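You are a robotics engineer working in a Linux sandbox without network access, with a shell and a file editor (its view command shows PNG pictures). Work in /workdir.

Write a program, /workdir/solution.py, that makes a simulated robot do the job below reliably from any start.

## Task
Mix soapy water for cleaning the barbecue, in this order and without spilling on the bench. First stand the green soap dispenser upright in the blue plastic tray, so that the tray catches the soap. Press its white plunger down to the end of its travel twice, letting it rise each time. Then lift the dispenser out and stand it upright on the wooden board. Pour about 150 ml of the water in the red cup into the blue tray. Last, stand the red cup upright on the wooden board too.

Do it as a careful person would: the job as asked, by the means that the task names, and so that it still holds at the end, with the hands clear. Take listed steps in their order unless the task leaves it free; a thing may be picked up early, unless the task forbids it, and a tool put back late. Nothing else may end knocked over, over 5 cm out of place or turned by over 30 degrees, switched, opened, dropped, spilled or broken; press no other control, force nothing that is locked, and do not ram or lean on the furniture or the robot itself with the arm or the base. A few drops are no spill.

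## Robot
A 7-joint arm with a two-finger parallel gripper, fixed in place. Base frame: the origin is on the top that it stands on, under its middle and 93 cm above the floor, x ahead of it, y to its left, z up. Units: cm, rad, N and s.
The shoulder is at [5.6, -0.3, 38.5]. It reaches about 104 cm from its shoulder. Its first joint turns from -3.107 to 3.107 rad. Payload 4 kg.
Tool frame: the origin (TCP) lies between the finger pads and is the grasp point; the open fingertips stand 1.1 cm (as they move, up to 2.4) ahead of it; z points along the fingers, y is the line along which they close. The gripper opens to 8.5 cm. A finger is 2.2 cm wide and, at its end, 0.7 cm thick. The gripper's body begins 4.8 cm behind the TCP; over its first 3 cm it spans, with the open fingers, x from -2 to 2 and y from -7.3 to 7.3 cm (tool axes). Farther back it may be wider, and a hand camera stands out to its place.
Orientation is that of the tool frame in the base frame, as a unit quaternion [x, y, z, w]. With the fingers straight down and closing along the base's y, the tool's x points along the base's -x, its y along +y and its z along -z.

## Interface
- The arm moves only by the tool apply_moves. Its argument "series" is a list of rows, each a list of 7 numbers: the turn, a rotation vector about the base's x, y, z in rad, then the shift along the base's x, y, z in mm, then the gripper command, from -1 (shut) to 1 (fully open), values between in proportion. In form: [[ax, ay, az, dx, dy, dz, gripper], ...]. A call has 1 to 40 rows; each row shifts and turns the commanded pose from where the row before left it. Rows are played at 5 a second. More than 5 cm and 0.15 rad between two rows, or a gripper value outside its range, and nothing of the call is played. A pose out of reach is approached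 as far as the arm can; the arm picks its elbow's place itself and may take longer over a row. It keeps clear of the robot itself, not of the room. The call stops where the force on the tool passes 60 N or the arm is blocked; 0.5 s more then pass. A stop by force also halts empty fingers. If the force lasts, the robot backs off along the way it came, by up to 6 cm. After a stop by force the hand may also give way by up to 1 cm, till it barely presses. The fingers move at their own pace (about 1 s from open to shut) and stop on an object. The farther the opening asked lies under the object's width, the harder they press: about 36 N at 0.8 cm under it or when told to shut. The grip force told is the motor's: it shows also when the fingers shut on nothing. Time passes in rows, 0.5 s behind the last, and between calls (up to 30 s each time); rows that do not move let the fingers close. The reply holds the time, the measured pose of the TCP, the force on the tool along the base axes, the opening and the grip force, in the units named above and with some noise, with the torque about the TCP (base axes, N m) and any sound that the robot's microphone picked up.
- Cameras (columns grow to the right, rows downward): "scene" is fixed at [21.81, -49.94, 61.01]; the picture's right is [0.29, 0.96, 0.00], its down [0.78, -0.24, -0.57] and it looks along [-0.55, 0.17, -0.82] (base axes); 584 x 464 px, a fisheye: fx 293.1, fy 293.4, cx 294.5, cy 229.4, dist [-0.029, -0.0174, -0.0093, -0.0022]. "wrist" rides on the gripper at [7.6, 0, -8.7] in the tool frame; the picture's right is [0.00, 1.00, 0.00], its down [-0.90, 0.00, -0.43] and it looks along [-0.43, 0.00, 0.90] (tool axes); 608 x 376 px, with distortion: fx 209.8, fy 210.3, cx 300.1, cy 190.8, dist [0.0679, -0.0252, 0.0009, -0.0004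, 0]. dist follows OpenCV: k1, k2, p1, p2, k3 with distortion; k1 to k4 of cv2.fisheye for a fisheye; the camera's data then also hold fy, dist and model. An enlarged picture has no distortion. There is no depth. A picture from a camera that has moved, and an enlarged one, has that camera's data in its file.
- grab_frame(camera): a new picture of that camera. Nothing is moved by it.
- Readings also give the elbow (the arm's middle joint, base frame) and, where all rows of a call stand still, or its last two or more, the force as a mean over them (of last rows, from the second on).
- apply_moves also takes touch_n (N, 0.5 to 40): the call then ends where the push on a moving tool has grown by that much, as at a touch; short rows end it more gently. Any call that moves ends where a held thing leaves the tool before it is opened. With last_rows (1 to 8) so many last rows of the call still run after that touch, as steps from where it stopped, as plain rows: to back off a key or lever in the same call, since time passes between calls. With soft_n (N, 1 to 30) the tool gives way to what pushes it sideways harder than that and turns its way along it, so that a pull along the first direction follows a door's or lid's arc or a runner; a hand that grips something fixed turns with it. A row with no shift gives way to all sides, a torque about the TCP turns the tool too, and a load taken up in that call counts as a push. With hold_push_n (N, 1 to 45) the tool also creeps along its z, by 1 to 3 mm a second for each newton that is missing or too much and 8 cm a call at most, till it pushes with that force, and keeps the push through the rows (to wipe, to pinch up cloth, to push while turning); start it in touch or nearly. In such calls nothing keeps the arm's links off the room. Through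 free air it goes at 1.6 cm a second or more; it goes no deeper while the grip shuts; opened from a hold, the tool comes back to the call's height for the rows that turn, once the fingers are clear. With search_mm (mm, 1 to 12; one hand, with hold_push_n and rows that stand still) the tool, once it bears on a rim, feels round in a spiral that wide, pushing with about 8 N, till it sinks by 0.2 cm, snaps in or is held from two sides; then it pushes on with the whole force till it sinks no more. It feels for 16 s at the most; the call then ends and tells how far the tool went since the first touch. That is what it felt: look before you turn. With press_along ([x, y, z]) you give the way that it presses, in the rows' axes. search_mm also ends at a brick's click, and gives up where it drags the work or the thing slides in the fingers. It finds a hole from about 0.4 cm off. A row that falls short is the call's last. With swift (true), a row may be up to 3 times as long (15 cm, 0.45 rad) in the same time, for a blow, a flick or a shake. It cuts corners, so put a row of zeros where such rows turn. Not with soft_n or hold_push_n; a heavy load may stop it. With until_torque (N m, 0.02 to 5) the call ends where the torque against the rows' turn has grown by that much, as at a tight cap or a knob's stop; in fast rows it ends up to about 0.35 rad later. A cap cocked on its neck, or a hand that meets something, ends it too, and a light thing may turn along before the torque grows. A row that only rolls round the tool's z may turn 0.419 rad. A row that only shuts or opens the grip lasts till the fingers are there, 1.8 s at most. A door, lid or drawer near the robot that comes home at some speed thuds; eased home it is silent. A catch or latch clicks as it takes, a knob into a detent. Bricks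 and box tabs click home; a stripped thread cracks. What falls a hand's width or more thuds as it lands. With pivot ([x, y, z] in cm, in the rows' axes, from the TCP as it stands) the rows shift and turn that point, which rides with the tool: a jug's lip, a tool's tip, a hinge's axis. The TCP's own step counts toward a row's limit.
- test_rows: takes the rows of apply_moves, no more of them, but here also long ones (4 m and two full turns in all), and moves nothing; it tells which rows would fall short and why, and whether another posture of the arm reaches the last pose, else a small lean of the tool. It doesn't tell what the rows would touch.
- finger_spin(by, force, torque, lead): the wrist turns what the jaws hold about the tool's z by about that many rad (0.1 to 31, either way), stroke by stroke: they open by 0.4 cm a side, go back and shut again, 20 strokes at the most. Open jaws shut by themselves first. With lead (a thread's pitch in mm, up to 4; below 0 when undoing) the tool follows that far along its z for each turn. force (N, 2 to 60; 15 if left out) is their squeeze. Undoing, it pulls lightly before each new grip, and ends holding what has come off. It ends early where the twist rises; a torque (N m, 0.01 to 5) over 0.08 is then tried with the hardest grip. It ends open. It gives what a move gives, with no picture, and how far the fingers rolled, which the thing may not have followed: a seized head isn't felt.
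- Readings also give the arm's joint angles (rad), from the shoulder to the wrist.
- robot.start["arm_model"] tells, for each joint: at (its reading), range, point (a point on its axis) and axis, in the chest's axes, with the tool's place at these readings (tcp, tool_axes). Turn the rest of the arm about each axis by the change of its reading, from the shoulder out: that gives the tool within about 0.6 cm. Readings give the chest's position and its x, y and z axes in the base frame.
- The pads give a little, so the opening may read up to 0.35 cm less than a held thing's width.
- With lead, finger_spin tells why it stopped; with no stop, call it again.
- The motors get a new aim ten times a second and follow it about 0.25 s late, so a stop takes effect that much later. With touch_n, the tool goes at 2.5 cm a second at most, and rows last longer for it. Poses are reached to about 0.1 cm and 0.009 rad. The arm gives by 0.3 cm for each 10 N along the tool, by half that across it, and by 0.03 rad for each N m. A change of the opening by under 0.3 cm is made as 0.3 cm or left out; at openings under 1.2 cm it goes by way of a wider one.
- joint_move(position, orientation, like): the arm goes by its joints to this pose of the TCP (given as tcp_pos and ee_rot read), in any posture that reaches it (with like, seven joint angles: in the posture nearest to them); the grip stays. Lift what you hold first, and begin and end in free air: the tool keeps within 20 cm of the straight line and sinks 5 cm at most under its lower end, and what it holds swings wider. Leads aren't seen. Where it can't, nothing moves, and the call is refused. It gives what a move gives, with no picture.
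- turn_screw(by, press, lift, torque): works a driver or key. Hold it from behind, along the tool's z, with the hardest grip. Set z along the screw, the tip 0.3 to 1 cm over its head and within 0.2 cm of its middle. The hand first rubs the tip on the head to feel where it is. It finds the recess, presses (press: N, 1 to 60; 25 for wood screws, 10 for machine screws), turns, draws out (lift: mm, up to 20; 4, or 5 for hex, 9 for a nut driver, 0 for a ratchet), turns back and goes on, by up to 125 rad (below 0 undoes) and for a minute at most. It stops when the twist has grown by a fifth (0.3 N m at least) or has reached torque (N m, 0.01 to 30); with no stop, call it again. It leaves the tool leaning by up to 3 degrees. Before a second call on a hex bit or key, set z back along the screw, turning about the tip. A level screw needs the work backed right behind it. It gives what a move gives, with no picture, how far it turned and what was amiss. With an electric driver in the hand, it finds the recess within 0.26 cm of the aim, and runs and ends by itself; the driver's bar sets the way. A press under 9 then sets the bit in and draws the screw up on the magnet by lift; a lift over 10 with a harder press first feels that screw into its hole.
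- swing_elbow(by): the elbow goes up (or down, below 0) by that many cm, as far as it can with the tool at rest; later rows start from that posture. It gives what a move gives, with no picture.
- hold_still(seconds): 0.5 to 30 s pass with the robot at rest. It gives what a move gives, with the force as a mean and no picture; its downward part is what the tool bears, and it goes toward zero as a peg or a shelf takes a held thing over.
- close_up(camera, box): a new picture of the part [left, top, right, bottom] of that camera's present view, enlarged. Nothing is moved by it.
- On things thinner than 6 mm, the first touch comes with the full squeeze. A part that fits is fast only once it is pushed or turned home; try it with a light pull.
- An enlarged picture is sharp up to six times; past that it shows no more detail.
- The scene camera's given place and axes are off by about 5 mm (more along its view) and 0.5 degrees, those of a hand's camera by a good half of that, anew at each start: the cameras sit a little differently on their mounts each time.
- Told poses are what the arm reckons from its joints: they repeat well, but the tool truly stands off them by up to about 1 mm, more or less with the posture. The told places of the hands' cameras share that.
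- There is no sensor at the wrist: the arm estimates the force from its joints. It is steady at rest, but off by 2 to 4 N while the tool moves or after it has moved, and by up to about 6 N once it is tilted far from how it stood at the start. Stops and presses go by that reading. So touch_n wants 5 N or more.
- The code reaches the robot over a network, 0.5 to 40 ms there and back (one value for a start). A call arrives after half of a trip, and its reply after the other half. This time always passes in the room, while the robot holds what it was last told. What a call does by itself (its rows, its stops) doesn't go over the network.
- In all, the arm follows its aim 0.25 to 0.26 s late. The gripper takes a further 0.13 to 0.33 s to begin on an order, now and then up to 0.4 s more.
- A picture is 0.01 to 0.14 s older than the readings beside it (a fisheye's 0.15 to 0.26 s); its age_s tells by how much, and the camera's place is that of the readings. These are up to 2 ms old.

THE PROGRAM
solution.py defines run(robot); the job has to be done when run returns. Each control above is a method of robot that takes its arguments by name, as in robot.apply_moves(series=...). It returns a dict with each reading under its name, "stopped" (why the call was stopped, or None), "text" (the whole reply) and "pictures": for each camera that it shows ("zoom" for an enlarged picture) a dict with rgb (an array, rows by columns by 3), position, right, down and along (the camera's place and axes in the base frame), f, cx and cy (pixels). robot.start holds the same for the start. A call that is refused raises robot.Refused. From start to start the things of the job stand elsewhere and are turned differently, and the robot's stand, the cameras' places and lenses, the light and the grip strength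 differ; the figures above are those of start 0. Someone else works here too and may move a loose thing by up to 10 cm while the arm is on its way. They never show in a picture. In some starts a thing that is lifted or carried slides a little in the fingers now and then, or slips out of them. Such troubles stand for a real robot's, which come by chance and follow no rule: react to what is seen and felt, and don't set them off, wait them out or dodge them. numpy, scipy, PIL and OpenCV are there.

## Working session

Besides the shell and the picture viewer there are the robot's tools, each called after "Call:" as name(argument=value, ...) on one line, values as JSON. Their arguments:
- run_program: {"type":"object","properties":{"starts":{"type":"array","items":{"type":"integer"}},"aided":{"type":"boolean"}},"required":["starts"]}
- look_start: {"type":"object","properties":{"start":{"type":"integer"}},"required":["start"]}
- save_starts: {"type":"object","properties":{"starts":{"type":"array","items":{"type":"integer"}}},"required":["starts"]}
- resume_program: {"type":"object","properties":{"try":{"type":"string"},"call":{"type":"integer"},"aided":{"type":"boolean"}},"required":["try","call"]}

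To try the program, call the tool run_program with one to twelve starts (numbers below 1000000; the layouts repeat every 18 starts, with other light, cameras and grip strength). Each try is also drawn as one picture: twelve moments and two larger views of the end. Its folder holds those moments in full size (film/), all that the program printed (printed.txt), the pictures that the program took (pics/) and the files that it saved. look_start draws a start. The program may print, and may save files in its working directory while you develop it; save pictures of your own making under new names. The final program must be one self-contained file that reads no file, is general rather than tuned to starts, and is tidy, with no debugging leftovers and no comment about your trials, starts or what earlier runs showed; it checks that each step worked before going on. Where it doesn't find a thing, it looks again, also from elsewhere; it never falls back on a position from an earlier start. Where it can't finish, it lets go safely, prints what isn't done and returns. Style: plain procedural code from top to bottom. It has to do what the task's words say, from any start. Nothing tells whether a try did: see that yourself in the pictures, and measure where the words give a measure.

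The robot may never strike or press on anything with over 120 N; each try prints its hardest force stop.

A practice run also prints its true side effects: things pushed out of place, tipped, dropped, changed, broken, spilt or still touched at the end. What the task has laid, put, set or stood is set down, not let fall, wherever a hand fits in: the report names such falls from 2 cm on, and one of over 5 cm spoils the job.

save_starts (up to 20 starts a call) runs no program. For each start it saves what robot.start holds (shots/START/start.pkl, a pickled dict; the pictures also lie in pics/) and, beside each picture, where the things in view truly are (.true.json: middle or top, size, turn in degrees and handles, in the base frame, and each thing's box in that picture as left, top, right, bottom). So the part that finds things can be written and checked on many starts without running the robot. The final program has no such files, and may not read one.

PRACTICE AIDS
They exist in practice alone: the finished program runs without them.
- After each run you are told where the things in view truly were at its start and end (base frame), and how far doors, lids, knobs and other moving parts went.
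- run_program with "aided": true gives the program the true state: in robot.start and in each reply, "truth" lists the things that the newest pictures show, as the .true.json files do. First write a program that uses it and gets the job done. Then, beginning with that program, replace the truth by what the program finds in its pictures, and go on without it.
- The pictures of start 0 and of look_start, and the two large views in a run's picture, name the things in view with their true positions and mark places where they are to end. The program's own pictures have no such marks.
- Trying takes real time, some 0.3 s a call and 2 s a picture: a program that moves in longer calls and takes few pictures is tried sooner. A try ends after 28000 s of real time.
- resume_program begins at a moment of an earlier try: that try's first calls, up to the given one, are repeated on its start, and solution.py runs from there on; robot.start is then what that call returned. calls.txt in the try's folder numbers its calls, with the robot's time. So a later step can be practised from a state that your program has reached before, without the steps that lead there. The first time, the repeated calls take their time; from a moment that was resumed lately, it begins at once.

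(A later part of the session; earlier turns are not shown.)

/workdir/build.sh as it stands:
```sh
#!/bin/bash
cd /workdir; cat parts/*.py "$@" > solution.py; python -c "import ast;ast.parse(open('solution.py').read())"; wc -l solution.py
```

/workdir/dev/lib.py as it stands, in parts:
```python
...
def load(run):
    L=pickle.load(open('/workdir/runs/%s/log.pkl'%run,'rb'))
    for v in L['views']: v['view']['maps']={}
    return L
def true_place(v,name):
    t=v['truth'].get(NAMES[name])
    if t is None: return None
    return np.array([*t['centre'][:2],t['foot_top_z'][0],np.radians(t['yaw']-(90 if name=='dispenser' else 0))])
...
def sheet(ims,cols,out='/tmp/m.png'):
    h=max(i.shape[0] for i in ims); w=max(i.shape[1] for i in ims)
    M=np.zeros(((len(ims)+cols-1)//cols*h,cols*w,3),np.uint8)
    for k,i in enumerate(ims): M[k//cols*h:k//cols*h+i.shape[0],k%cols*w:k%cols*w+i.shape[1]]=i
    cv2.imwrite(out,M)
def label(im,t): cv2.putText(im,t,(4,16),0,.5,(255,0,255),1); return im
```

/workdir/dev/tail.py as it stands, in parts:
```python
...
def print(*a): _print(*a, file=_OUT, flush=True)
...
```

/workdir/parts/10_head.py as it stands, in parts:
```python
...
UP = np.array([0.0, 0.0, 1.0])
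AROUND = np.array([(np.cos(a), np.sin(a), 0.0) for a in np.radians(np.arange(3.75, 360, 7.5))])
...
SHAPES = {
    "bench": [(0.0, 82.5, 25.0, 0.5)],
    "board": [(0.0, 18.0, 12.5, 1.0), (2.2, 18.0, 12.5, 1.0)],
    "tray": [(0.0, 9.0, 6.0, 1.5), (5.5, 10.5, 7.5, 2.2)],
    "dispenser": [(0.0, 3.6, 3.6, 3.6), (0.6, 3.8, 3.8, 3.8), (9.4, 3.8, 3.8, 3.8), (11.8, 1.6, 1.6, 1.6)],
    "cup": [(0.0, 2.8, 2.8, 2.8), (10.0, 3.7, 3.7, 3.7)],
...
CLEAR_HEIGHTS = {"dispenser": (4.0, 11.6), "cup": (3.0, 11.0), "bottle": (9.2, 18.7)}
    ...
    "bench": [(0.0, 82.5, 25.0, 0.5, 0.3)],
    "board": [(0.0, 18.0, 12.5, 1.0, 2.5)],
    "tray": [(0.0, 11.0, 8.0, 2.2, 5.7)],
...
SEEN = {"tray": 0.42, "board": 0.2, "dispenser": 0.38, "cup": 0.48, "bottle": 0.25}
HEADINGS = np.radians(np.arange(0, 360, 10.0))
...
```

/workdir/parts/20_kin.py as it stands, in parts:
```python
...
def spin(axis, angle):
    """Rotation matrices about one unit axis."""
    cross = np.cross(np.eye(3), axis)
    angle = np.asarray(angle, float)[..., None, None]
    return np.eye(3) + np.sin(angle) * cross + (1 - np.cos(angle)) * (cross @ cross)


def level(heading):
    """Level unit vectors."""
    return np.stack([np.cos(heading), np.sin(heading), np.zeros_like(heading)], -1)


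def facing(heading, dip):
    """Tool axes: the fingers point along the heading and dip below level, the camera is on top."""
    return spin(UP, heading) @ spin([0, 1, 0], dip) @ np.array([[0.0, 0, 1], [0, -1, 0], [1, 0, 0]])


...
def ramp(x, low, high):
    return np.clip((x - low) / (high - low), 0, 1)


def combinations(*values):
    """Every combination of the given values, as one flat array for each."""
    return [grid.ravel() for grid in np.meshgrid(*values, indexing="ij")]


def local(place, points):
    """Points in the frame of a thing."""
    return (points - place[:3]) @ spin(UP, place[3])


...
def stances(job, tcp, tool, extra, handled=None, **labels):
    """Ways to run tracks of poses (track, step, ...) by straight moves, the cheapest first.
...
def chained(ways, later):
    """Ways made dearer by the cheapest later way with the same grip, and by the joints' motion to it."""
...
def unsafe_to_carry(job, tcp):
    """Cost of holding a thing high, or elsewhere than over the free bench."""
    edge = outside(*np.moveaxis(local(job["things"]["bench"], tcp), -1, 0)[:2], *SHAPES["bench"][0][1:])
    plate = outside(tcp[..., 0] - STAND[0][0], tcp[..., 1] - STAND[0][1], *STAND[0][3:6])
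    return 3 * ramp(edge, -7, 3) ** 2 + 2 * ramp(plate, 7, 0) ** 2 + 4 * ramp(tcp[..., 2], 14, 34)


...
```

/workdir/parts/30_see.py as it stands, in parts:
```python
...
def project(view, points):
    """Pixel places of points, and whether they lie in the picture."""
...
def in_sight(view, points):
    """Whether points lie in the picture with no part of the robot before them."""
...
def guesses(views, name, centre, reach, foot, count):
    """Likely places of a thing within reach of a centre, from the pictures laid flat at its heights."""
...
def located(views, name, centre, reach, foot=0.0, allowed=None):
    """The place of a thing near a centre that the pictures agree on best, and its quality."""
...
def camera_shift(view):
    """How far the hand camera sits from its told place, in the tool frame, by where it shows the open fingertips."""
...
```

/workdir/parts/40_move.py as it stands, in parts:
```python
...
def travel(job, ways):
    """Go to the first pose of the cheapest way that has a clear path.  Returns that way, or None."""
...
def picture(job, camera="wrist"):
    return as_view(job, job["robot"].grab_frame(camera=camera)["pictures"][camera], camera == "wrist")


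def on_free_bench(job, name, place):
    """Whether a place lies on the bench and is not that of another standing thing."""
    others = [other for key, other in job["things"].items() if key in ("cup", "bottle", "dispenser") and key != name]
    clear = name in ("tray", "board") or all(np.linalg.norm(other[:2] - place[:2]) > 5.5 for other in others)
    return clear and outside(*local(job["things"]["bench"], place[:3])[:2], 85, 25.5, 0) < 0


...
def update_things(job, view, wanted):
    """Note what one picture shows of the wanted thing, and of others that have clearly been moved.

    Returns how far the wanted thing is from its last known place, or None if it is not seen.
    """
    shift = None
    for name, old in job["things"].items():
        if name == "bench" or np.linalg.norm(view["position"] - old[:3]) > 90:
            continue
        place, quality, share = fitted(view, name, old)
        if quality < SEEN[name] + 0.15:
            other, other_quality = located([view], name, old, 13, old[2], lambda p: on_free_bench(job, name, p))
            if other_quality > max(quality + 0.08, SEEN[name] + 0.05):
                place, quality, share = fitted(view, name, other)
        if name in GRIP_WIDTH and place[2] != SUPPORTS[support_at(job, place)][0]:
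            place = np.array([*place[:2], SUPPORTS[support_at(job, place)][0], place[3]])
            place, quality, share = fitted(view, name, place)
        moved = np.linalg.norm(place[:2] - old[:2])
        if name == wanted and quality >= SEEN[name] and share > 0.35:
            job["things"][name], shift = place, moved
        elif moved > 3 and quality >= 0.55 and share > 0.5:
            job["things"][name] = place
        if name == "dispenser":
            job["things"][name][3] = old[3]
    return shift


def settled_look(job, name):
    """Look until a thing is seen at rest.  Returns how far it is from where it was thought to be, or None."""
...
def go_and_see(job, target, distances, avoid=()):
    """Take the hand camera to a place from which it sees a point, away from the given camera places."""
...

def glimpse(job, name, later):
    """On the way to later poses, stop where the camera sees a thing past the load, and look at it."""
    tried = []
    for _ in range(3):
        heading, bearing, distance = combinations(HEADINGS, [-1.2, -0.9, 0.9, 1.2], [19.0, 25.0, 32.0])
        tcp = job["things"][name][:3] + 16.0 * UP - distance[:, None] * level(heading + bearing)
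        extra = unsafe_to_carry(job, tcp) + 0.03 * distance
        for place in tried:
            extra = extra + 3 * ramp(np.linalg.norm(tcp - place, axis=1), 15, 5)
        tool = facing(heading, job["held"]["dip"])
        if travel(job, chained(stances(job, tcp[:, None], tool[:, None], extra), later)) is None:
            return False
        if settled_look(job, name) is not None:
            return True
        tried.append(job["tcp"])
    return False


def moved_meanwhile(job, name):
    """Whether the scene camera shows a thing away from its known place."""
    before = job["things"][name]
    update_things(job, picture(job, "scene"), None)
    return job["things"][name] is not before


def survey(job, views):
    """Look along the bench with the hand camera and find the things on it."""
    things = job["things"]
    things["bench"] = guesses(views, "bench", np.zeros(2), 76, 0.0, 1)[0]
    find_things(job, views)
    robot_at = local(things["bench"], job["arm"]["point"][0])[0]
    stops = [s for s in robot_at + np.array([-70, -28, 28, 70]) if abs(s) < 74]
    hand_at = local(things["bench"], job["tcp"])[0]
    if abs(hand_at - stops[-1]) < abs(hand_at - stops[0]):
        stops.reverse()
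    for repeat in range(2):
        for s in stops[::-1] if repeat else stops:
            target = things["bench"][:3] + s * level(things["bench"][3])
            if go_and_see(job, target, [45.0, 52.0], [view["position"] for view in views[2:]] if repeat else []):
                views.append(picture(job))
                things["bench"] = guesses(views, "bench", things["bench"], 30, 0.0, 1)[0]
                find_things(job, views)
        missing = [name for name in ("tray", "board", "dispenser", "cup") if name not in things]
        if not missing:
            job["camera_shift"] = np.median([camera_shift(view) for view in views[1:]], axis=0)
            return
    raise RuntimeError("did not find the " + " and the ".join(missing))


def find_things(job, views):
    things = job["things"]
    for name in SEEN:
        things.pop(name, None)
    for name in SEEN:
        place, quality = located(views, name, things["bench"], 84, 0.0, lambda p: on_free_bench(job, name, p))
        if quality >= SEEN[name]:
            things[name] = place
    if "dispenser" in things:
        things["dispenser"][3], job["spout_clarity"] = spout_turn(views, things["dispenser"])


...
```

View /tmp/m.png

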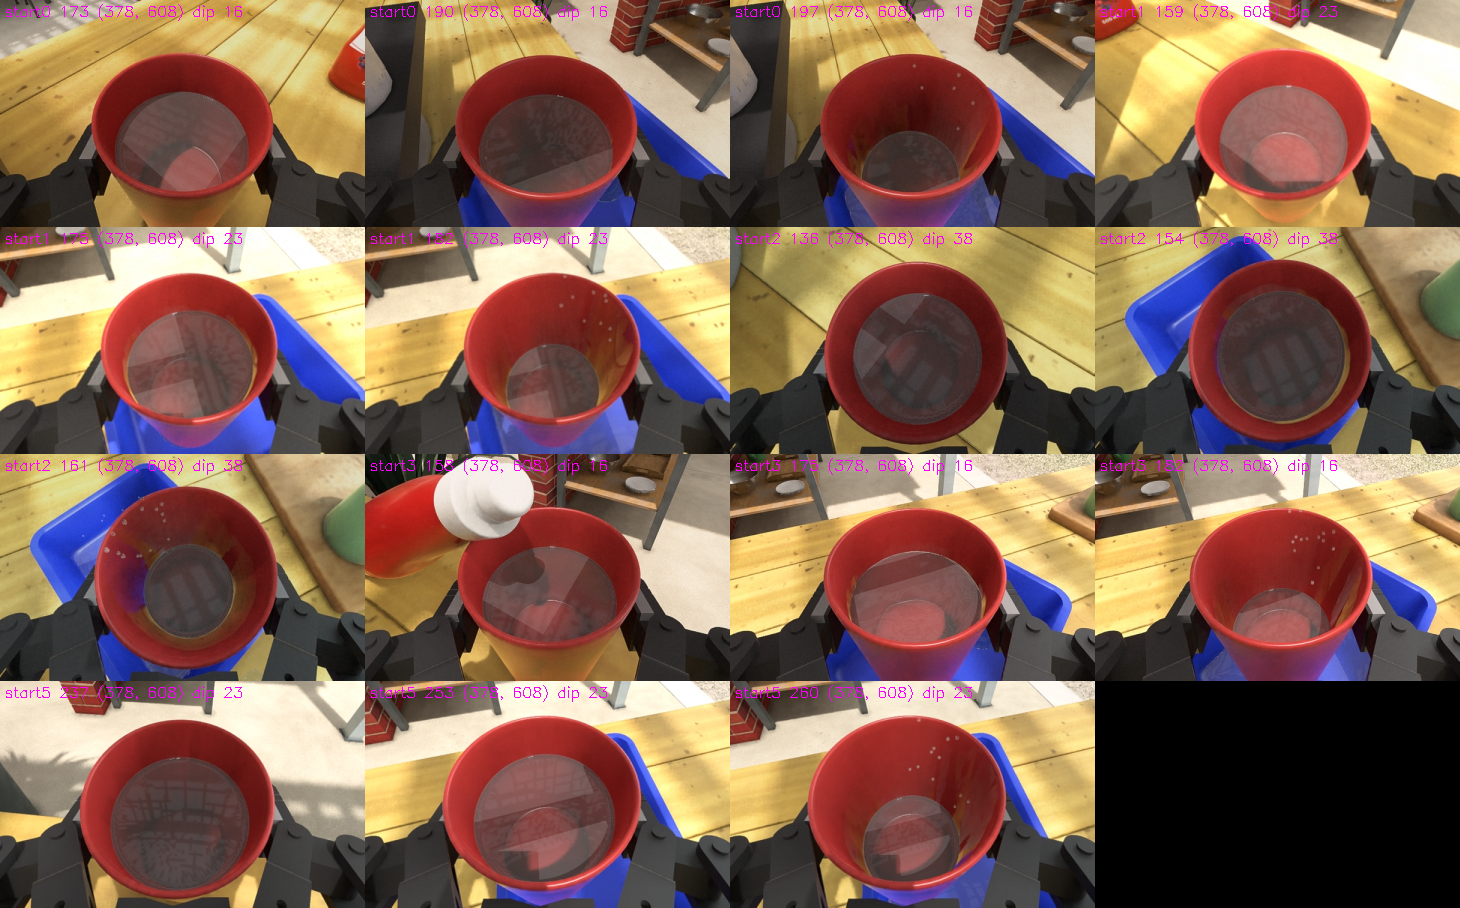

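```bash
cd /workdir && python - <<'E'
p='parts/40_move.py'; s=open(p).read()
old=s[s.index("def glimpse"):s.index("def moved_meanwhile")]
new='''def glimpse(job, name, later):
    """On the way to later poses, stop where the camera sees a thing past the load, and look at it."""
    place, view, tried = job["things"][name], picture(job), []
    height, length, width, _ = SHAPES[name][-1]
    rim = place[:3] + height * UP + np.clip(1.4 * AROUND, -1, 1) * [length, width, 0] @ spin(UP, place[3]).T
    heading, bearing, distance = combinations(HEADINGS, [-1.1, -0.75, 0.75, 1.1], [19.0, 26.0, 34.0])
    tcp = place[:3] + 16.0 * UP - distance[:, None] * level(heading + bearing)
    tool = facing(heading, job["held"]["dip"])
    share = in_sight(view, view["tcp"] + (rim - tcp[:, None]) @ tool @ view["tool"].T).mean(1)
    extra = unsafe_to_carry(job, tcp) + 0.02 * distance + 2 * ramp(share, 0.8, 0.5) + 10 * ramp(share, 0.5, 0.2)
    for _ in range(3):
        if travel(job, chained(stances(job, tcp[:, None], tool[:, None], extra), later)) is None:
            return False
        if settled_look(job, name) is not None:
            return True
        extra = extra + 3 * ramp(np.linalg.norm(tcp - job["tcp"], axis=1), 15, 5)
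    return False


'''.replace("place, view, tried = job[\"things\"][name], picture(job), []","place, view = job[\"things\"][name], picture(job)")
s=s.replace(old,new)
old=s[s.index("def survey"):s.index("def find_things")]
new='''def survey(job, views):
    """Look along the bench with the hand camera, from above whatever stands on it, and find the things."""
    things = job["things"]
    things["bench"] = things["unknown"] = guesses(views, "bench", np.zeros(2), 76, 0.0, 1)[0]
    along, across, _ = local(things["bench"], job["arm"]["point"][0])
    stops = [(s, -0.7 * across * (s == along), 0) for s in along + np.array([-70, -35, 0, 35, 70]) if abs(s) < 78]
    hand_at = local(things["bench"], job["tcp"])[0]
    if abs(hand_at - stops[-1][0]) < abs(hand_at - stops[0][0]):
        stops.reverse()
    for repeat in range(2):
        for stop in stops[::-1] if repeat else stops:
            target = things["bench"][:3] + spin(UP, things["bench"][3]) @ stop
            if go_and_see(job, target, [48.0, 56.0], [view["position"] for view in views[2:]] if repeat else []):
                views.append(picture(job))
                things["bench"] = things["unknown"] = guesses(views, "bench", things["bench"], 30, 0.0, 1)[0]
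        find_things(job, views)
        missing = [name for name in ("tray", "board", "dispenser", "cup") if name not in things]
        if not missing:
            del things["unknown"]
            job["camera_shift"] = np.median([camera_shift(view) for view in views[1:]], axis=0)
            return
    raise RuntimeError("did not find the " + " and the ".join(missing))


'''
s=s.replace(old,new)
s=s.replace("quality >= SEEN[name] and share > 0.35","quality >= SEEN[name] and share > 0.3")
open(p,'w').write(s)
p='parts/10_head.py'; s=open(p).read()
s=s.replace('''    "board": [(0.0, 18.0, 12.5, 1.0, 2.5)],''','''    "unknown": [(0.0, 82.5, 25.0, 0.5, 23.5)],
    "board": [(0.0, 18.0, 12.5, 1.0, 2.5)],''')
open(p,'w').write(s)
E
cat > dev/only_survey.py <<'E'
def stand(*a): raise RuntimeError('survey only')
E
./build.sh dev/tail.py dev/only_survey.py
```

```text
1173 solution.py
```

Call:
run_program(starts=[3,4,5,6,7,8,9,10,11,12,13,14], aided=true)

```text
start 3: the program ran to its end; ended at 17 s after 13 calls; force stops 0; side effects: none; picture: runs/018_start3/film.png
truly, at the start (base frame, cm): dish soap dispenser middle [32.7, 12.1, 6.6], turned 105.0 degrees; blue plastic tray middle [58.2, 8.8, 2.8], turned -153.0 degrees; dish soap pump middle [33.9, 12.4, 16.5], slid to -0.0 (shut 0.0, open 1.3); wooden board middle [102.3, 8.3, 1.1], turned -78.0 degrees; plastic cup middle [15.0, 31.7, 5.0], turned -56.0 degrees; washing-up liquid middle [5.0, 32.3, 11.3], turned 90.0 degrees
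truly, at the end (base frame, cm): dish soap dispenser middle [32.7, 12.1, 6.6], turned 105.0 degrees; blue plastic tray middle [58.2, 8.8, 2.8], turned -153.0 degrees; dish soap pump middle [33.9, 12.4, 16.5], slid to -0.0 (shut 0.0, open 1.3); wooden board middle [102.3, 8.3, 1.1], turned -78.0 degrees; plastic cup middle [15.0, 31.7, 5.0], turned -56.0 degrees; washing-up liquid middle [5.0, 32.3, 11.3], turned 90.0 degrees
truly, parts that move: dish soap pump slides from 0 (shut) to 13 (open) mm: -0 at the start, -0 to -0 on the way, -0 at the end
^^^^^^^^^^^^^
  File "solution.py", line 1096, in run
    stand(job, "dispenser", "tray")
    ~~~~~^^^^^^^^^^^^^^^^^^^^^^^^^^
  File "solution.py", line 1173, in stand
    def stand(*a): raise RuntimeError('survey only')
                   ^^^^^^^^^^^^^^^^^^^^^^^^^^^^^^^^^
RuntimeError: survey only

start 4: the program ran to its end; ended at 15 s after 12 calls; force stops 0; side effects: none; picture: runs/018_start4/film.png
truly, at the start (base frame, cm): dish soap dispenser middle [24.2, 18.8, 6.6], turned -44.0 degrees; blue plastic tray middle [28.1, 53.3, 2.8], turned -38.0 degrees; dish soap pump middle [23.3, 17.9, 16.5], slid to -0.0 (shut 0.0, open 1.3); wooden board middle [57.6, 72.7, 1.1], turned -88.0 degrees; plastic cup middle [20.0, 40.0, 5.0], turned -8.0 degrees
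truly, at the end (base frame, cm): dish soap dispenser middle [24.2, 18.8, 6.6], turned -44.0 degrees; blue plastic tray middle [28.1, 53.3, 2.8], turned -38.0 degrees; dish soap pump middle [23.3, 17.9, 16.5], slid to -0.0 (shut 0.0, open 1.3); wooden board middle [57.6, 72.7, 1.1], turned -88.0 degrees; plastic cup middle [20.0, 40.0, 5.0], turned -8.0 degrees; washing-up liquid middle [-16.5, 11.8, 11.3], turned 135.0 degrees
truly, parts that move: dish soap pump slides from 0 (shut) to 13 (open) mm: -0 at the start, -0 to -0 on the way, -0 at the end
^^^^^^^^^^^^^
  File "solution.py", line 1096, in run
    stand(job, "dispenser", "tray")
    ~~~~~^^^^^^^^^^^^^^^^^^^^^^^^^^
  File "solution.py", line 1173, in stand
    def stand(*a): raise RuntimeError('survey only')
                   ^^^^^^^^^^^^^^^^^^^^^^^^^^^^^^^^^
RuntimeError: survey only

start 5: the program ran to its end; ended at 14 s after 11 calls; force stops 0; side effects: none; picture: runs/018_start5/film.png
truly, at the start (base frame, cm): dish soap dispenser middle [46.4, 30.5, 6.6], turned -164.0 degrees; blue plastic tray middle [25.5, 46.9, 2.8], turned 128.0 degrees; dish soap pump middle [46.0, 31.7, 16.5], slid to -0.0 (shut 0.0, open 1.3); wooden board middle [54.4, 69.1, 1.1], turned 94.0 degrees; plastic cup middle [4.9, 45.9, 5.0], turned 33.0 degrees
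truly, at the end (base frame, cm): dish soap dispenser middle [46.4, 30.5, 6.6], turned -164.0 degrees; blue plastic tray middle [25.5, 46.9, 2.8], turned 128.0 degrees; dish soap pump middle [46.0, 31.7, 16.5], slid to -0.0 (shut 0.0, open 1.3); wooden board middle [54.4, 69.1, 1.1], turned 94.0 degrees; plastic cup middle [4.9, 45.9, 5.0], turned 33.0 degrees
truly, parts that move: dish soap pump slides from 0 (shut) to 13 (open) mm: -0 at the start, -0 to -0 on the way, -0 at the end
^^^^^^^^^^^^^
  File "solution.py", line 1096, in run
    stand(job, "dispenser", "tray")
    ~~~~~^^^^^^^^^^^^^^^^^^^^^^^^^^
  File "solution.py", line 1173, in stand
    def stand(*a): raise RuntimeError('survey only')
                   ^^^^^^^^^^^^^^^^^^^^^^^^^^^^^^^^^
RuntimeError: survey only

start 6: the program ran to its end; ended at 27 s after 19 calls; force stops 0; side effects: none; picture: runs/018_start6/film.png
truly, at the start (base frame, cm): dish soap dispenser middle [5.7, -24.3, 6.6], turned -68.0 degrees; blue plastic tray middle [8.9, -42.6, 2.8], turned 11.0 degrees; dish soap pump middle [4.6, -24.8, 16.5], slid to -0.0 (shut 0.0, open 1.3); wooden board middle [11.0, -84.4, 1.1], turned -150.0 degrees; plastic cup middle [33.7, 1.1, 5.0], turned -74.0 degrees
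truly, at the end (base frame, cm): dish soap dispenser middle [5.7, -24.3, 6.6], turned -68.0 degrees; blue plastic tray middle [8.9, -42.6, 2.8], turned 11.0 degrees; dish soap pump middle [4.6, -24.8, 16.5], slid to -0.0 (shut 0.0, open 1.3); wooden board middle [11.0, -84.4, 1.1], turned -150.0 degrees; plastic cup middle [33.7, 1.1, 5.0], turned -74.0 degrees; washing-up liquid middle [25.0, 17.1, 11.3], turned 0.0 degrees
truly, parts that move: dish soap pump slides from 0 (shut) to 13 (open) mm: -0 at the start, -0 to -0 on the way, -0 at the end
^^^^^^^^^^^^^
  File "solution.py", line 1096, in run
    stand(job, "dispenser", "tray")
    ~~~~~^^^^^^^^^^^^^^^^^^^^^^^^^^
  File "solution.py", line 1173, in stand
    def stand(*a): raise RuntimeError('survey only')
                   ^^^^^^^^^^^^^^^^^^^^^^^^^^^^^^^^^
RuntimeError: survey only

start 7: the program ran to its end; ended at 20 s after 15 calls; force stops 0; side effects: none; picture: runs/018_start7/film.png
truly, at the start (base frame, cm): dish soap dispenser middle [1.9, 49.2, 6.6], turned 119.0 degrees; blue plastic tray middle [28.1, 13.7, 2.8], turned 132.0 degrees; dish soap pump middle [3.0, 49.8, 16.5], slid to -0.0 (shut 0.0, open 1.3); wooden board middle [17.3, -35.9, 1.1], turned 167.0 degrees; plastic cup middle [21.1, 44.0, 5.0], turned -91.0 degrees
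truly, at the end (base frame, cm): dish soap dispenser middle [1.9, 49.2, 6.6], turned 119.0 degrees; blue plastic tray middle [28.1, 13.7, 2.8], turned 132.0 degrees; dish soap pump middle [3.0, 49.8, 16.5], slid to -0.0 (shut 0.0, open 1.3); wooden board middle [17.3, -35.9, 1.1], turned 167.0 degrees; plastic cup middle [21.1, 44.0, 5.0], turned -91.0 degrees
truly, parts that move: dish soap pump slides from 0 (shut) to 13 (open) mm: -0 at the start, -0 to -0 on the way, -0 at the end
^^^^^^^^^^^^^
  File "solution.py", line 1096, in run
    stand(job, "dispenser", "tray")
    ~~~~~^^^^^^^^^^^^^^^^^^^^^^^^^^
  File "solution.py", line 1173, in stand
    def stand(*a): raise RuntimeError('survey only')
                   ^^^^^^^^^^^^^^^^^^^^^^^^^^^^^^^^^
RuntimeError: survey only

start 8: the program ran to its end; ended at 16 s after 11 calls; force stops 0; side effects: none; picture: runs/018_start8/film.png
truly, at the start (base frame, cm): dish soap dispenser middle [26.9, 21.1, 6.6], turned 90.0 degrees; blue plastic tray middle [45.9, 25.1, 2.8], turned 134.0 degrees; dish soap pump middle [28.1, 21.1, 16.5], slid to -0.0 (shut 0.0, open 1.3); wooden board middle [84.1, 22.6, 1.1], turned 34.0 degrees; plastic cup middle [23.9, 32.3, 5.0], turned -36.0 degrees
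truly, at the end (base frame, cm): dish soap dispenser middle [26.9, 21.1, 6.6], turned 90.0 degrees; blue plastic tray middle [45.9, 25.1, 2.8], turned 134.0 degrees; dish soap pump middle [28.1, 21.1, 16.5], slid to -0.0 (shut 0.0, open 1.3); wooden board middle [84.1, 22.6, 1.1], turned 34.0 degrees; plastic cup middle [23.9, 32.3, 5.0], turned -36.0 degrees; washing-up liquid middle [-14.7, 25.0, 11.3], turned 90.0 degrees
truly, parts that move: dish soap pump slides from 0 (shut) to 13 (open) mm: -0 at the start, -0 to -0 on the way, -0 at the end
^^^^^^^^^^^^^
  File "solution.py", line 1096, in run
    stand(job, "dispenser", "tray")
    ~~~~~^^^^^^^^^^^^^^^^^^^^^^^^^^
  File "solution.py", line 1173, in stand
    def stand(*a): raise RuntimeError('survey only')
                   ^^^^^^^^^^^^^^^^^^^^^^^^^^^^^^^^^
RuntimeError: survey only

start 9: the program ran to its end; ended at 29 s after 22 calls; force stops 0; side effects: none; picture: runs/018_start9/film.png
truly, at the start (base frame, cm): dish soap dispenser middle [0.6, 33.3, 6.6], turned 52.0 degrees; blue plastic tray middle [28.0, 19.1, 2.8], turned -100.0 degrees; dish soap pump middle [1.6, 32.5, 16.5], slid to -0.0 (shut 0.0, open 1.3); wooden board middle [21.2, -37.8, 1.1], turned 70.0 degrees; plastic cup middle [14.9, 49.5, 5.0], turned 111.0 degrees
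truly, at the end (base frame, cm): dish soap dispenser middle [0.6, 33.3, 6.6], turned 52.0 degrees; blue plastic tray middle [28.0, 19.1, 2.8], turned -100.0 degrees; dish soap pump middle [1.6, 32.5, 16.5], slid to -0.0 (shut 0.0, open 1.3); wooden board middle [21.2, -37.8, 1.1], turned 70.0 degrees; plastic cup middle [14.9, 49.5, 5.0], turned 111.0 degrees; washing-up liquid middle [25.0, 66.9, 11.3], turned 0.0 degrees
truly, parts that move: dish soap pump slides from 0 (shut) to 13 (open) mm: -0 at the start, -0 to -0 on the way, -0 at the end
^^^^^^^^^^^^^
  File "solution.py", line 1096, in run
    stand(job, "dispenser", "tray")
    ~~~~~^^^^^^^^^^^^^^^^^^^^^^^^^^
  File "solution.py", line 1173, in stand
    def stand(*a): raise RuntimeError('survey only')
                   ^^^^^^^^^^^^^^^^^^^^^^^^^^^^^^^^^
RuntimeError: survey only

start 10: the program ran to its end; ended at 19 s after 14 calls; force stops 0; side effects: none; picture: runs/018_start10/film.png
truly, at the start (base frame, cm): dish soap dispenser middle [47.9, 0.1, 6.6], turned 166.0 degrees; blue plastic tray middle [49.1, 24.6, 2.8], turned 89.0 degrees; dish soap pump middle [48.2, 1.3, 16.5], slid to -0.0 (shut 0.0, open 1.3); wooden board middle [82.8, 11.6, 1.1], turned 140.0 degrees; plastic cup middle [32.8, 29.9, 5.0], turned -69.0 degrees
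truly, at the end (base frame, cm): dish soap dispenser middle [47.9, 0.1, 6.6], turned 166.0 degrees; blue plastic tray middle [49.1, 24.6, 2.8], turned 89.0 degrees; dish soap pump middle [48.2, 1.3, 16.5], slid to -0.0 (shut 0.0, open 1.3); wooden board middle [82.8, 11.6, 1.1], turned 140.0 degrees; plastic cup middle [32.8, 29.9, 5.0], turned -69.0 degrees; washing-up liquid middle [-5.0, 34.0, 11.3], turned 90.0 degrees
truly, parts that move: dish soap pump slides from 0 (shut) to 13 (open) mm: -0 at the start, -0 to -0 on the way, -0 at the end
^^^^^^^^^^^^^
  File "solution.py", line 1096, in run
    stand(job, "dispenser", "tray")
    ~~~~~^^^^^^^^^^^^^^^^^^^^^^^^^^
  File "solution.py", line 1173, in stand
    def stand(*a): raise RuntimeError('survey only')
                   ^^^^^^^^^^^^^^^^^^^^^^^^^^^^^^^^^
RuntimeError: survey only

start 11: the program ran to its end; ended at 14 s after 10 calls; force stops 0; side effects: none; picture: runs/018_start11/film.png
truly, at the start (base frame, cm): dish soap dispenser middle [23.1, -19.7, 6.6], turned 83.0 degrees; blue plastic tray middle [52.3, -19.0, 2.8], turned 168.0 degrees; dish soap pump middle [24.3, -19.9, 16.5], slid to -0.0 (shut 0.0, open 1.3); wooden board middle [73.5, -58.2, 1.1], turned -108.0 degrees; plastic cup middle [37.2, 6.4, 5.0], turned 88.0 degrees
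truly, at the end (base frame, cm): dish soap dispenser middle [23.1, -19.7, 6.6], turned 83.0 degrees; blue plastic tray middle [52.3, -19.0, 2.8], turned 168.0 degrees; dish soap pump middle [24.3, -19.9, 16.5], slid to -0.0 (shut 0.0, open 1.3); wooden board middle [73.5, -58.2, 1.1], turned -108.0 degrees; plastic cup middle [37.2, 6.4, 5.0], turned 88.0 degrees; washing-up liquid middle [18.7, 25.7, 11.3], turned 45.0 degrees
truly, parts that move: dish soap pump slides from 0 (shut) to 13 (open) mm: -0 at the start, -0 to -0 on the way, -0 at the end
^^^^^^^^^^^^^
  File "solution.py", line 1096, in run
    stand(job, "dispenser", "tray")
    ~~~~~^^^^^^^^^^^^^^^^^^^^^^^^^^
  File "solution.py", line 1173, in stand
    def stand(*a): raise RuntimeError('survey only')
                   ^^^^^^^^^^^^^^^^^^^^^^^^^^^^^^^^^
RuntimeError: survey only

start 12: the program ran to its end; ended at 20 s after 14 calls; force stops 0; side effects: none; picture: runs/018_start12/film.png
truly, at the start (base frame, cm): dish soap dispenser middle [98.8, 14.6, 6.6], turned 11.0 degrees; blue plastic tray middle [68.8, 10.6, 2.8], turned -91.0 degrees; dish soap pump middle [99.0, 13.4, 16.5], slid to -0.0 (shut 0.0, open 1.3); wooden board middle [34.0, -3.0, 1.1], turned 56.0 degrees; plastic cup middle [104.2, -9.8, 5.0], turned -20.0 degrees
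truly, at the end (base frame, cm): dish soap dispenser middle [98.8, 14.6, 6.6], turned 11.0 degrees; blue plastic tray middle [68.8, 10.6, 2.8], turned -91.0 degrees; dish soap pump middle [99.0, 13.4, 16.5], slid to -0.0 (shut 0.0, open 1.3); wooden board middle [34.0, -3.0, 1.1], turned 56.0 degrees; plastic cup middle [104.2, -9.8, 5.0], turned -20.0 degrees
truly, parts that move: dish soap pump slides from 0 (shut) to 13 (open) mm: -0 at the start, -0 to -0 on the way, -0 at the end
^^^^^^^^^^^^^
  File "solution.py", line 1096, in run
    stand(job, "dispenser", "tray")
    ~~~~~^^^^^^^^^^^^^^^^^^^^^^^^^^
  File "solution.py", line 1173, in stand
    def stand(*a): raise RuntimeError('survey only')
                   ^^^^^^^^^^^^^^^^^^^^^^^^^^^^^^^^^
RuntimeError: survey only

start 13: the program ran to its end; ended at 37 s after 24 calls; force stops 0; side effects: none; picture: runs/018_start13/film.png
truly, at the start (base frame, cm): dish soap dispenser middle [95.8, 15.3, 6.6], turned 31.0 degrees; blue plastic tray middle [76.9, 3.9, 2.8], turned 127.0 degrees; dish soap pump middle [96.4, 14.2, 16.5], slid to -0.0 (shut 0.0, open 1.3); wooden board middle [31.0, -1.1, 1.1], turned 108.0 degrees; plastic cup middle [99.4, -7.2, 5.0], turned 27.0 degrees
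truly, at the end (base frame, cm): dish soap dispenser middle [95.8, 15.3, 6.6], turned 31.0 degrees; blue plastic tray middle [76.9, 3.9, 2.8], turned 127.0 degrees; dish soap pump middle [96.4, 14.2, 16.5], slid to -0.0 (shut 0.0, open 1.3); wooden board middle [31.0, -1.1, 1.1], turned 108.0 degrees; plastic cup middle [99.4, -7.2, 5.0], turned 27.0 degrees
truly, parts that move: dish soap pump slides from 0 (shut) to 13 (open) mm: -0 at the start, -0 to -0 on the way, -0 at the end
^^^^^^^^^^^^^
  File "solution.py", line 1096, in run
    stand(job, "dispenser", "tray")
    ~~~~~^^^^^^^^^^^^^^^^^^^^^^^^^^
  File "solution.py", line 1173, in stand
    def stand(*a): raise RuntimeError('survey only')
                   ^^^^^^^^^^^^^^^^^^^^^^^^^^^^^^^^^
RuntimeError: survey only

start 14: the program ran to its end; ended at 20 s after 15 calls; force stops 0; side effects: none; picture: runs/018_start14/film.png
truly, at the start (base frame, cm): dish soap dispenser middle [20.2, 34.2, 6.6], turned -167.0 degrees; blue plastic tray middle [28.9, 13.7, 2.8], turned -175.0 degrees; dish soap pump middle [19.9, 35.4, 16.5], slid to -0.0 (shut 0.0, open 1.3); wooden board middle [3.2, -36.3, 1.1], turned 111.0 degrees; plastic cup middle [18.5, 45.7, 5.0], turned 62.0 degrees; washing-up liquid middle [25.0, 65.2, 11.3], turned 0.0 degrees
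truly, at the end (base frame, cm): dish soap dispenser middle [20.2, 34.2, 6.6], turned -167.0 degrees; blue plastic tray middle [28.9, 13.7, 2.8], turned -175.0 degrees; dish soap pump middle [19.9, 35.4, 16.5], slid to -0.0 (shut 0.0, open 1.3); wooden board middle [3.2, -36.3, 1.1], turned 111.0 degrees; plastic cup middle [18.5, 45.7, 5.0], turned 62.0 degrees
truly, parts that move: dish soap pump slides from 0 (shut) to 13 (open) mm: -0 at the start, -0 to -0 on the way, -0 at the end
^^^^^^^^^^^^^
  File "solution.py", line 1096, in run
    stand(job, "dispenser", "tray")
    ~~~~~^^^^^^^^^^^^^^^^^^^^^^^^^^
  File "solution.py", line 1173, in stand
    def stand(*a): raise RuntimeError('survey only')
                   ^^^^^^^^^^^^^^^^^^^^^^^^^^^^^^^^^
RuntimeError: survey only
```

```bash
cd /workdir/dev && grep -h find ../runs/018*/debug.txt | cut -c1-160; cat > bt5.py <<'E'
from lib import *
B=pickle.load(open('BENCH.pkl','rb'))
D=[]
for run in sorted(glob.glob('/workdir/runs/018*/log.pkl')):
    r=run.split('/')[-2]; L=load(r); i=int(r.split('start')[1])
    vs=[v for v in L['views'] if not np.any(v['shift'])]
    tb=[true_place(v,'bottle') for v in L['views']]; tb=[t for t in tb if t is not None]
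    b=B[i%18]; job={'things':{'bench':np.array([b[0],b[1],0,b[2]])}}; views=[v['view'] for v in vs]
    find_things(job,views); D.append((r,job,views,tb[0] if tb else None))
up=[(11.0,3.95,2.3,2.3),(13.5,3.5,2.2,2.2),(19.0,1.3,1.3,1.3)]
for shape,clear in (([(8.5,3.4,2.3,2.3)]+up,(9.2,18.7)),([(8.8,3.4,2.3,2.3)]+up,(0,18.7)),([(0.3,3.5,2.2,2.2),(2,3.6,2.3,2.3)]+up,(-1,18.7)),([(1,3.5,2.2,2.2)]+up,(9.2,18.7))):
    SHAPES['bottle']=shape; CLEAR_HEIGHTS['bottle']=clear; o=''
    for r,job,views,t in D:
        p,q=located(views,'bottle',job['things']['bench'],84,0.0,lambda p:on_free_bench(job,'bottle',p))
        o+=' | %s %s q%.2f'%(r[9:],None if p is None or t is None else np.linalg.norm(p[:2]-t[:2]).round(1),q)
    print(o,flush=True)
E
OMP_NUM_THREADS=1 python bt5.py
```

```text
[ 14  19.0s] find benc@(48.0,14.0) unkn@(48.0,14.0) tray(-0.32,0.12,-1) boar(0.26,0.13,0) disp(-0.02,0.16,0) cup(-0.13,0.24) bott(0.30,-0.24) 1.7s
[ 10  14.1s] find benc@(46.0,-28.0) unkn@(46.0,-28.0) tray(0.15,-0.21,-0) boar(0.39,-0.26,-0) disp(0.08,-0.12,1) cup(0.14,0.09) bott(0.38,-0.11) 1.7s
[ 14  19.5s] find benc@(66.0,-2.0) unkn@(66.0,-2.0) tray(0.45,0.54,-1) boar(0.02,0.18,-0) disp(1.09,0.42,-11) cup(0.08,-0.18) bott@(98.8,-9.8) 1.7s
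[ 24  36.6s] find benc@(80.0,2.0) unkn@(80.0,2.0) tray(0.71,-0.25,-0) boar(-0.19,-0.28,-0) disp(0.75,0.19,-7) cup(0.33,-0.21) bott@(93.9,-5.6) 1.7s
[ 15  20.0s] find benc@(12.0,22.0) unkn@(12.0,22.0) tray(-0.29,-0.10,0) boar(0.01,-0.21,-0) disp(-0.32,0.23,1) cup(-0.32,0.05) bott(-0.78,-0.24) 1.8s
[ 13  17.2s] find benc@(56.0,12.0) unkn@(56.0,12.0) tray(0.43,-0.02,0) boar(0.71,0.29,0) disp(0.48,-0.48,3) cup(-0.27,-0.08) bott(-0.34,0.00) 1.6s
[ 12  15.5s] find benc@(32.0,44.0) unkn@(32.0,44.0) tray(-0.30,-0.15,-0) boar(-0.13,0.37,0) disp(-0.31,-0.10,-2) cup(-0.28,0.02) bott(1.16,2.77) 1.6s
[ 11  13.6s] find benc@(40.0,50.0) unkn@(40.0,50.0) tray(-0.22,-0.61,0) boar(-0.47,0.20,-1) disp(0.21,-0.51,2) cup(-0.32,-0.50) 1.5s
[ 19  27.4s] find benc@(12.0,-18.0) unkn@(12.0,-18.0) tray(0.41,-0.24,1) boar(0.04,-0.39,0) disp(0.17,-0.25,2) cup(-0.33,-0.42) bott(-0.32,-0.39) 1.7s
[ 15  20.1s] find benc@(12.0,12.0) unkn@(12.0,12.0) tray(-0.32,-0.17,-0) boar(-0.20,-0.42,0) disp(-0.04,-0.14,-1) cup(-0.06,-0.01) bott(0.06,0.12) 2.1s
[ 11  15.7s] find benc@(52.0,12.0) unkn@(52.0,12.0) tray(-0.05,0.47,0) boar(0.67,0.28,1) disp(0.21,-0.01,0) cup(-0.10,0.39) bott(-1.55,0.05) 1.7s
[ 22  29.2s] find benc@(14.0,22.0) unkn@(14.0,22.0) tray(-0.13,0.44,0) boar(0.50,-0.30,1) disp(0.02,0.02,2) cup(-0.02,0.34) bott(-0.00,0.67) 1.8s
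 | 10 0.3 q0.69 | 11 0.6 q0.62 | 12 None q0.50 | 13 None q0.35 | 14 0.8 q0.74 | 3 0.4 q0.79 | 4 2.8 q0.45 | 5 None q0.00 | 6 0.5 q0.88 | 7 0.1 q0.74 | 8 1.6 q0.63 | 9 0.6 q0.83
 | 10 0.4 q0.51 | 11 0.5 q0.60 | 12 None q0.63 | 13 None q0.33 | 14 0.3 q0.71 | 3 0.4 q0.72 | 4 3.1 q0.51 | 5 None q0.00 | 6 0.3 q0.71 | 7 0.2 q0.69 | 8 2.0 q0.65 | 9 0.8 q0.77
 | 10 0.3 q0.62 | 11 0.3 q0.58 | 12 None q0.19 | 13 None q0.43 | 14 0.4 q0.64 | 3 0.4 q0.60 | 4 12.7 q0.38 | 5 None q0.00 | 6 0.4 q0.69 | 7 0.1 q0.65 | 8 0.2 q0.55 | 9 0.6 q0.67
 | 10 1.1 q0.71 | 11 0.6 q0.61 | 12 None q0.65 | 13 None q0.36 | 14 0.4 q0.77 | 3 0.4 q0.78 | 4 2.6 q0.47 | 5 None q0.00 | 6 0.5 q0.85 | 7 0.2 q0.74 | 8 2.5 q0.60 | 9 0.7 q0.79
```

```bash
cd /workdir/dev && cat > sv.py <<'E'
from lib import *
ims=[]
for r,t in (('018_start5',[-16.1,12.2,0]),('018_start4',[-16.5,11.8,0])):
    L=load(r)
    for v in L['views'][:6]:
        V=v['view']; im=V['rgb'][...,::-1].copy()
        u,w,ok=project(V,np.array(t)+np.outer(np.arange(0,23,2),UP))
        for a,b in zip(u,w): cv2.circle(im,(int(a),int(b)),2,(255,0,255),-1)
        ims.append(label(cv2.resize(im,(456,282),interpolation=cv2.INTER_AREA),'%s %d %s'%(r[4:],v['n'],V['position'].round())))
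sheet(ims,3)
E
python sv.py
```

```text
Traceback (most recent call last):
  File "/workdir/dev/sv.py", line 8, in <module>
    for a,b in zip(u,w): cv2.circle(im,(int(a),int(b)),2,(255,0,255),-1)
                         ~~~~~~~~~~^^^^^^^^^^^^^^^^^^^^^^^^^^^^^^^^^^^^^
cv2.error: OpenCV(4.12.0) :-1: error: (-5:Bad argument) in function 'circle'
> Overload resolution failed:
>  - Can't parse 'center'. Sequence item with index 0 has a wrong type
>  - Can't parse 'center'. Sequence item with index 0 has a wrong type
```

View /tmp/m.png

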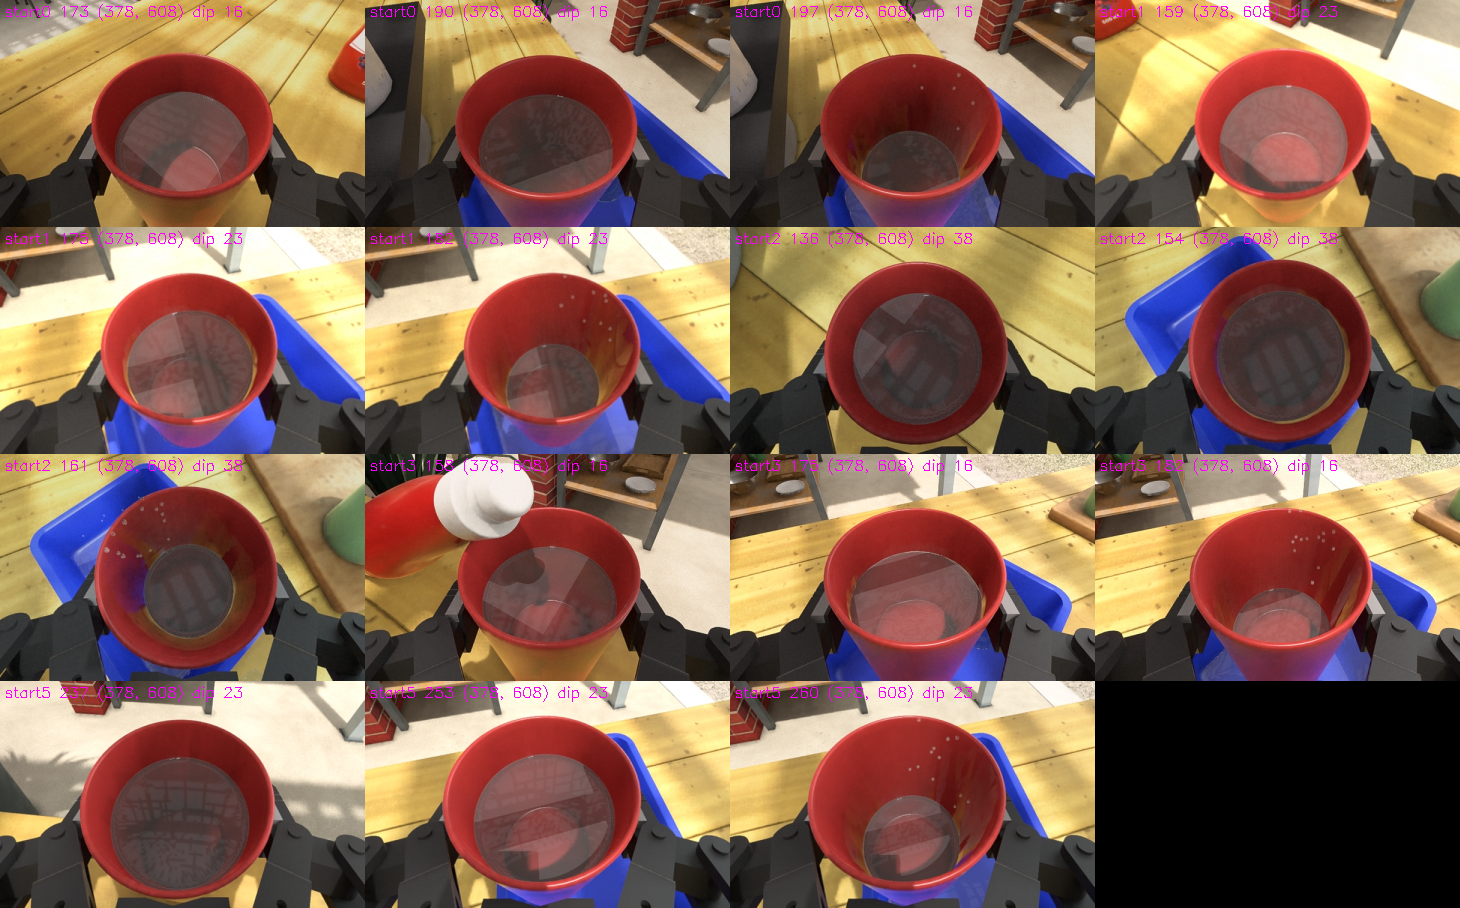

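```bash
cd /workdir/dev && sed -i 's/zip(u,w)/zip(u[ok],w[ok])/' sv.py && python sv.py && sed -i 's/^/ /' /dev/null; echo done
```

```text
donesed: couldn't edit /dev/null: not a regular file
```

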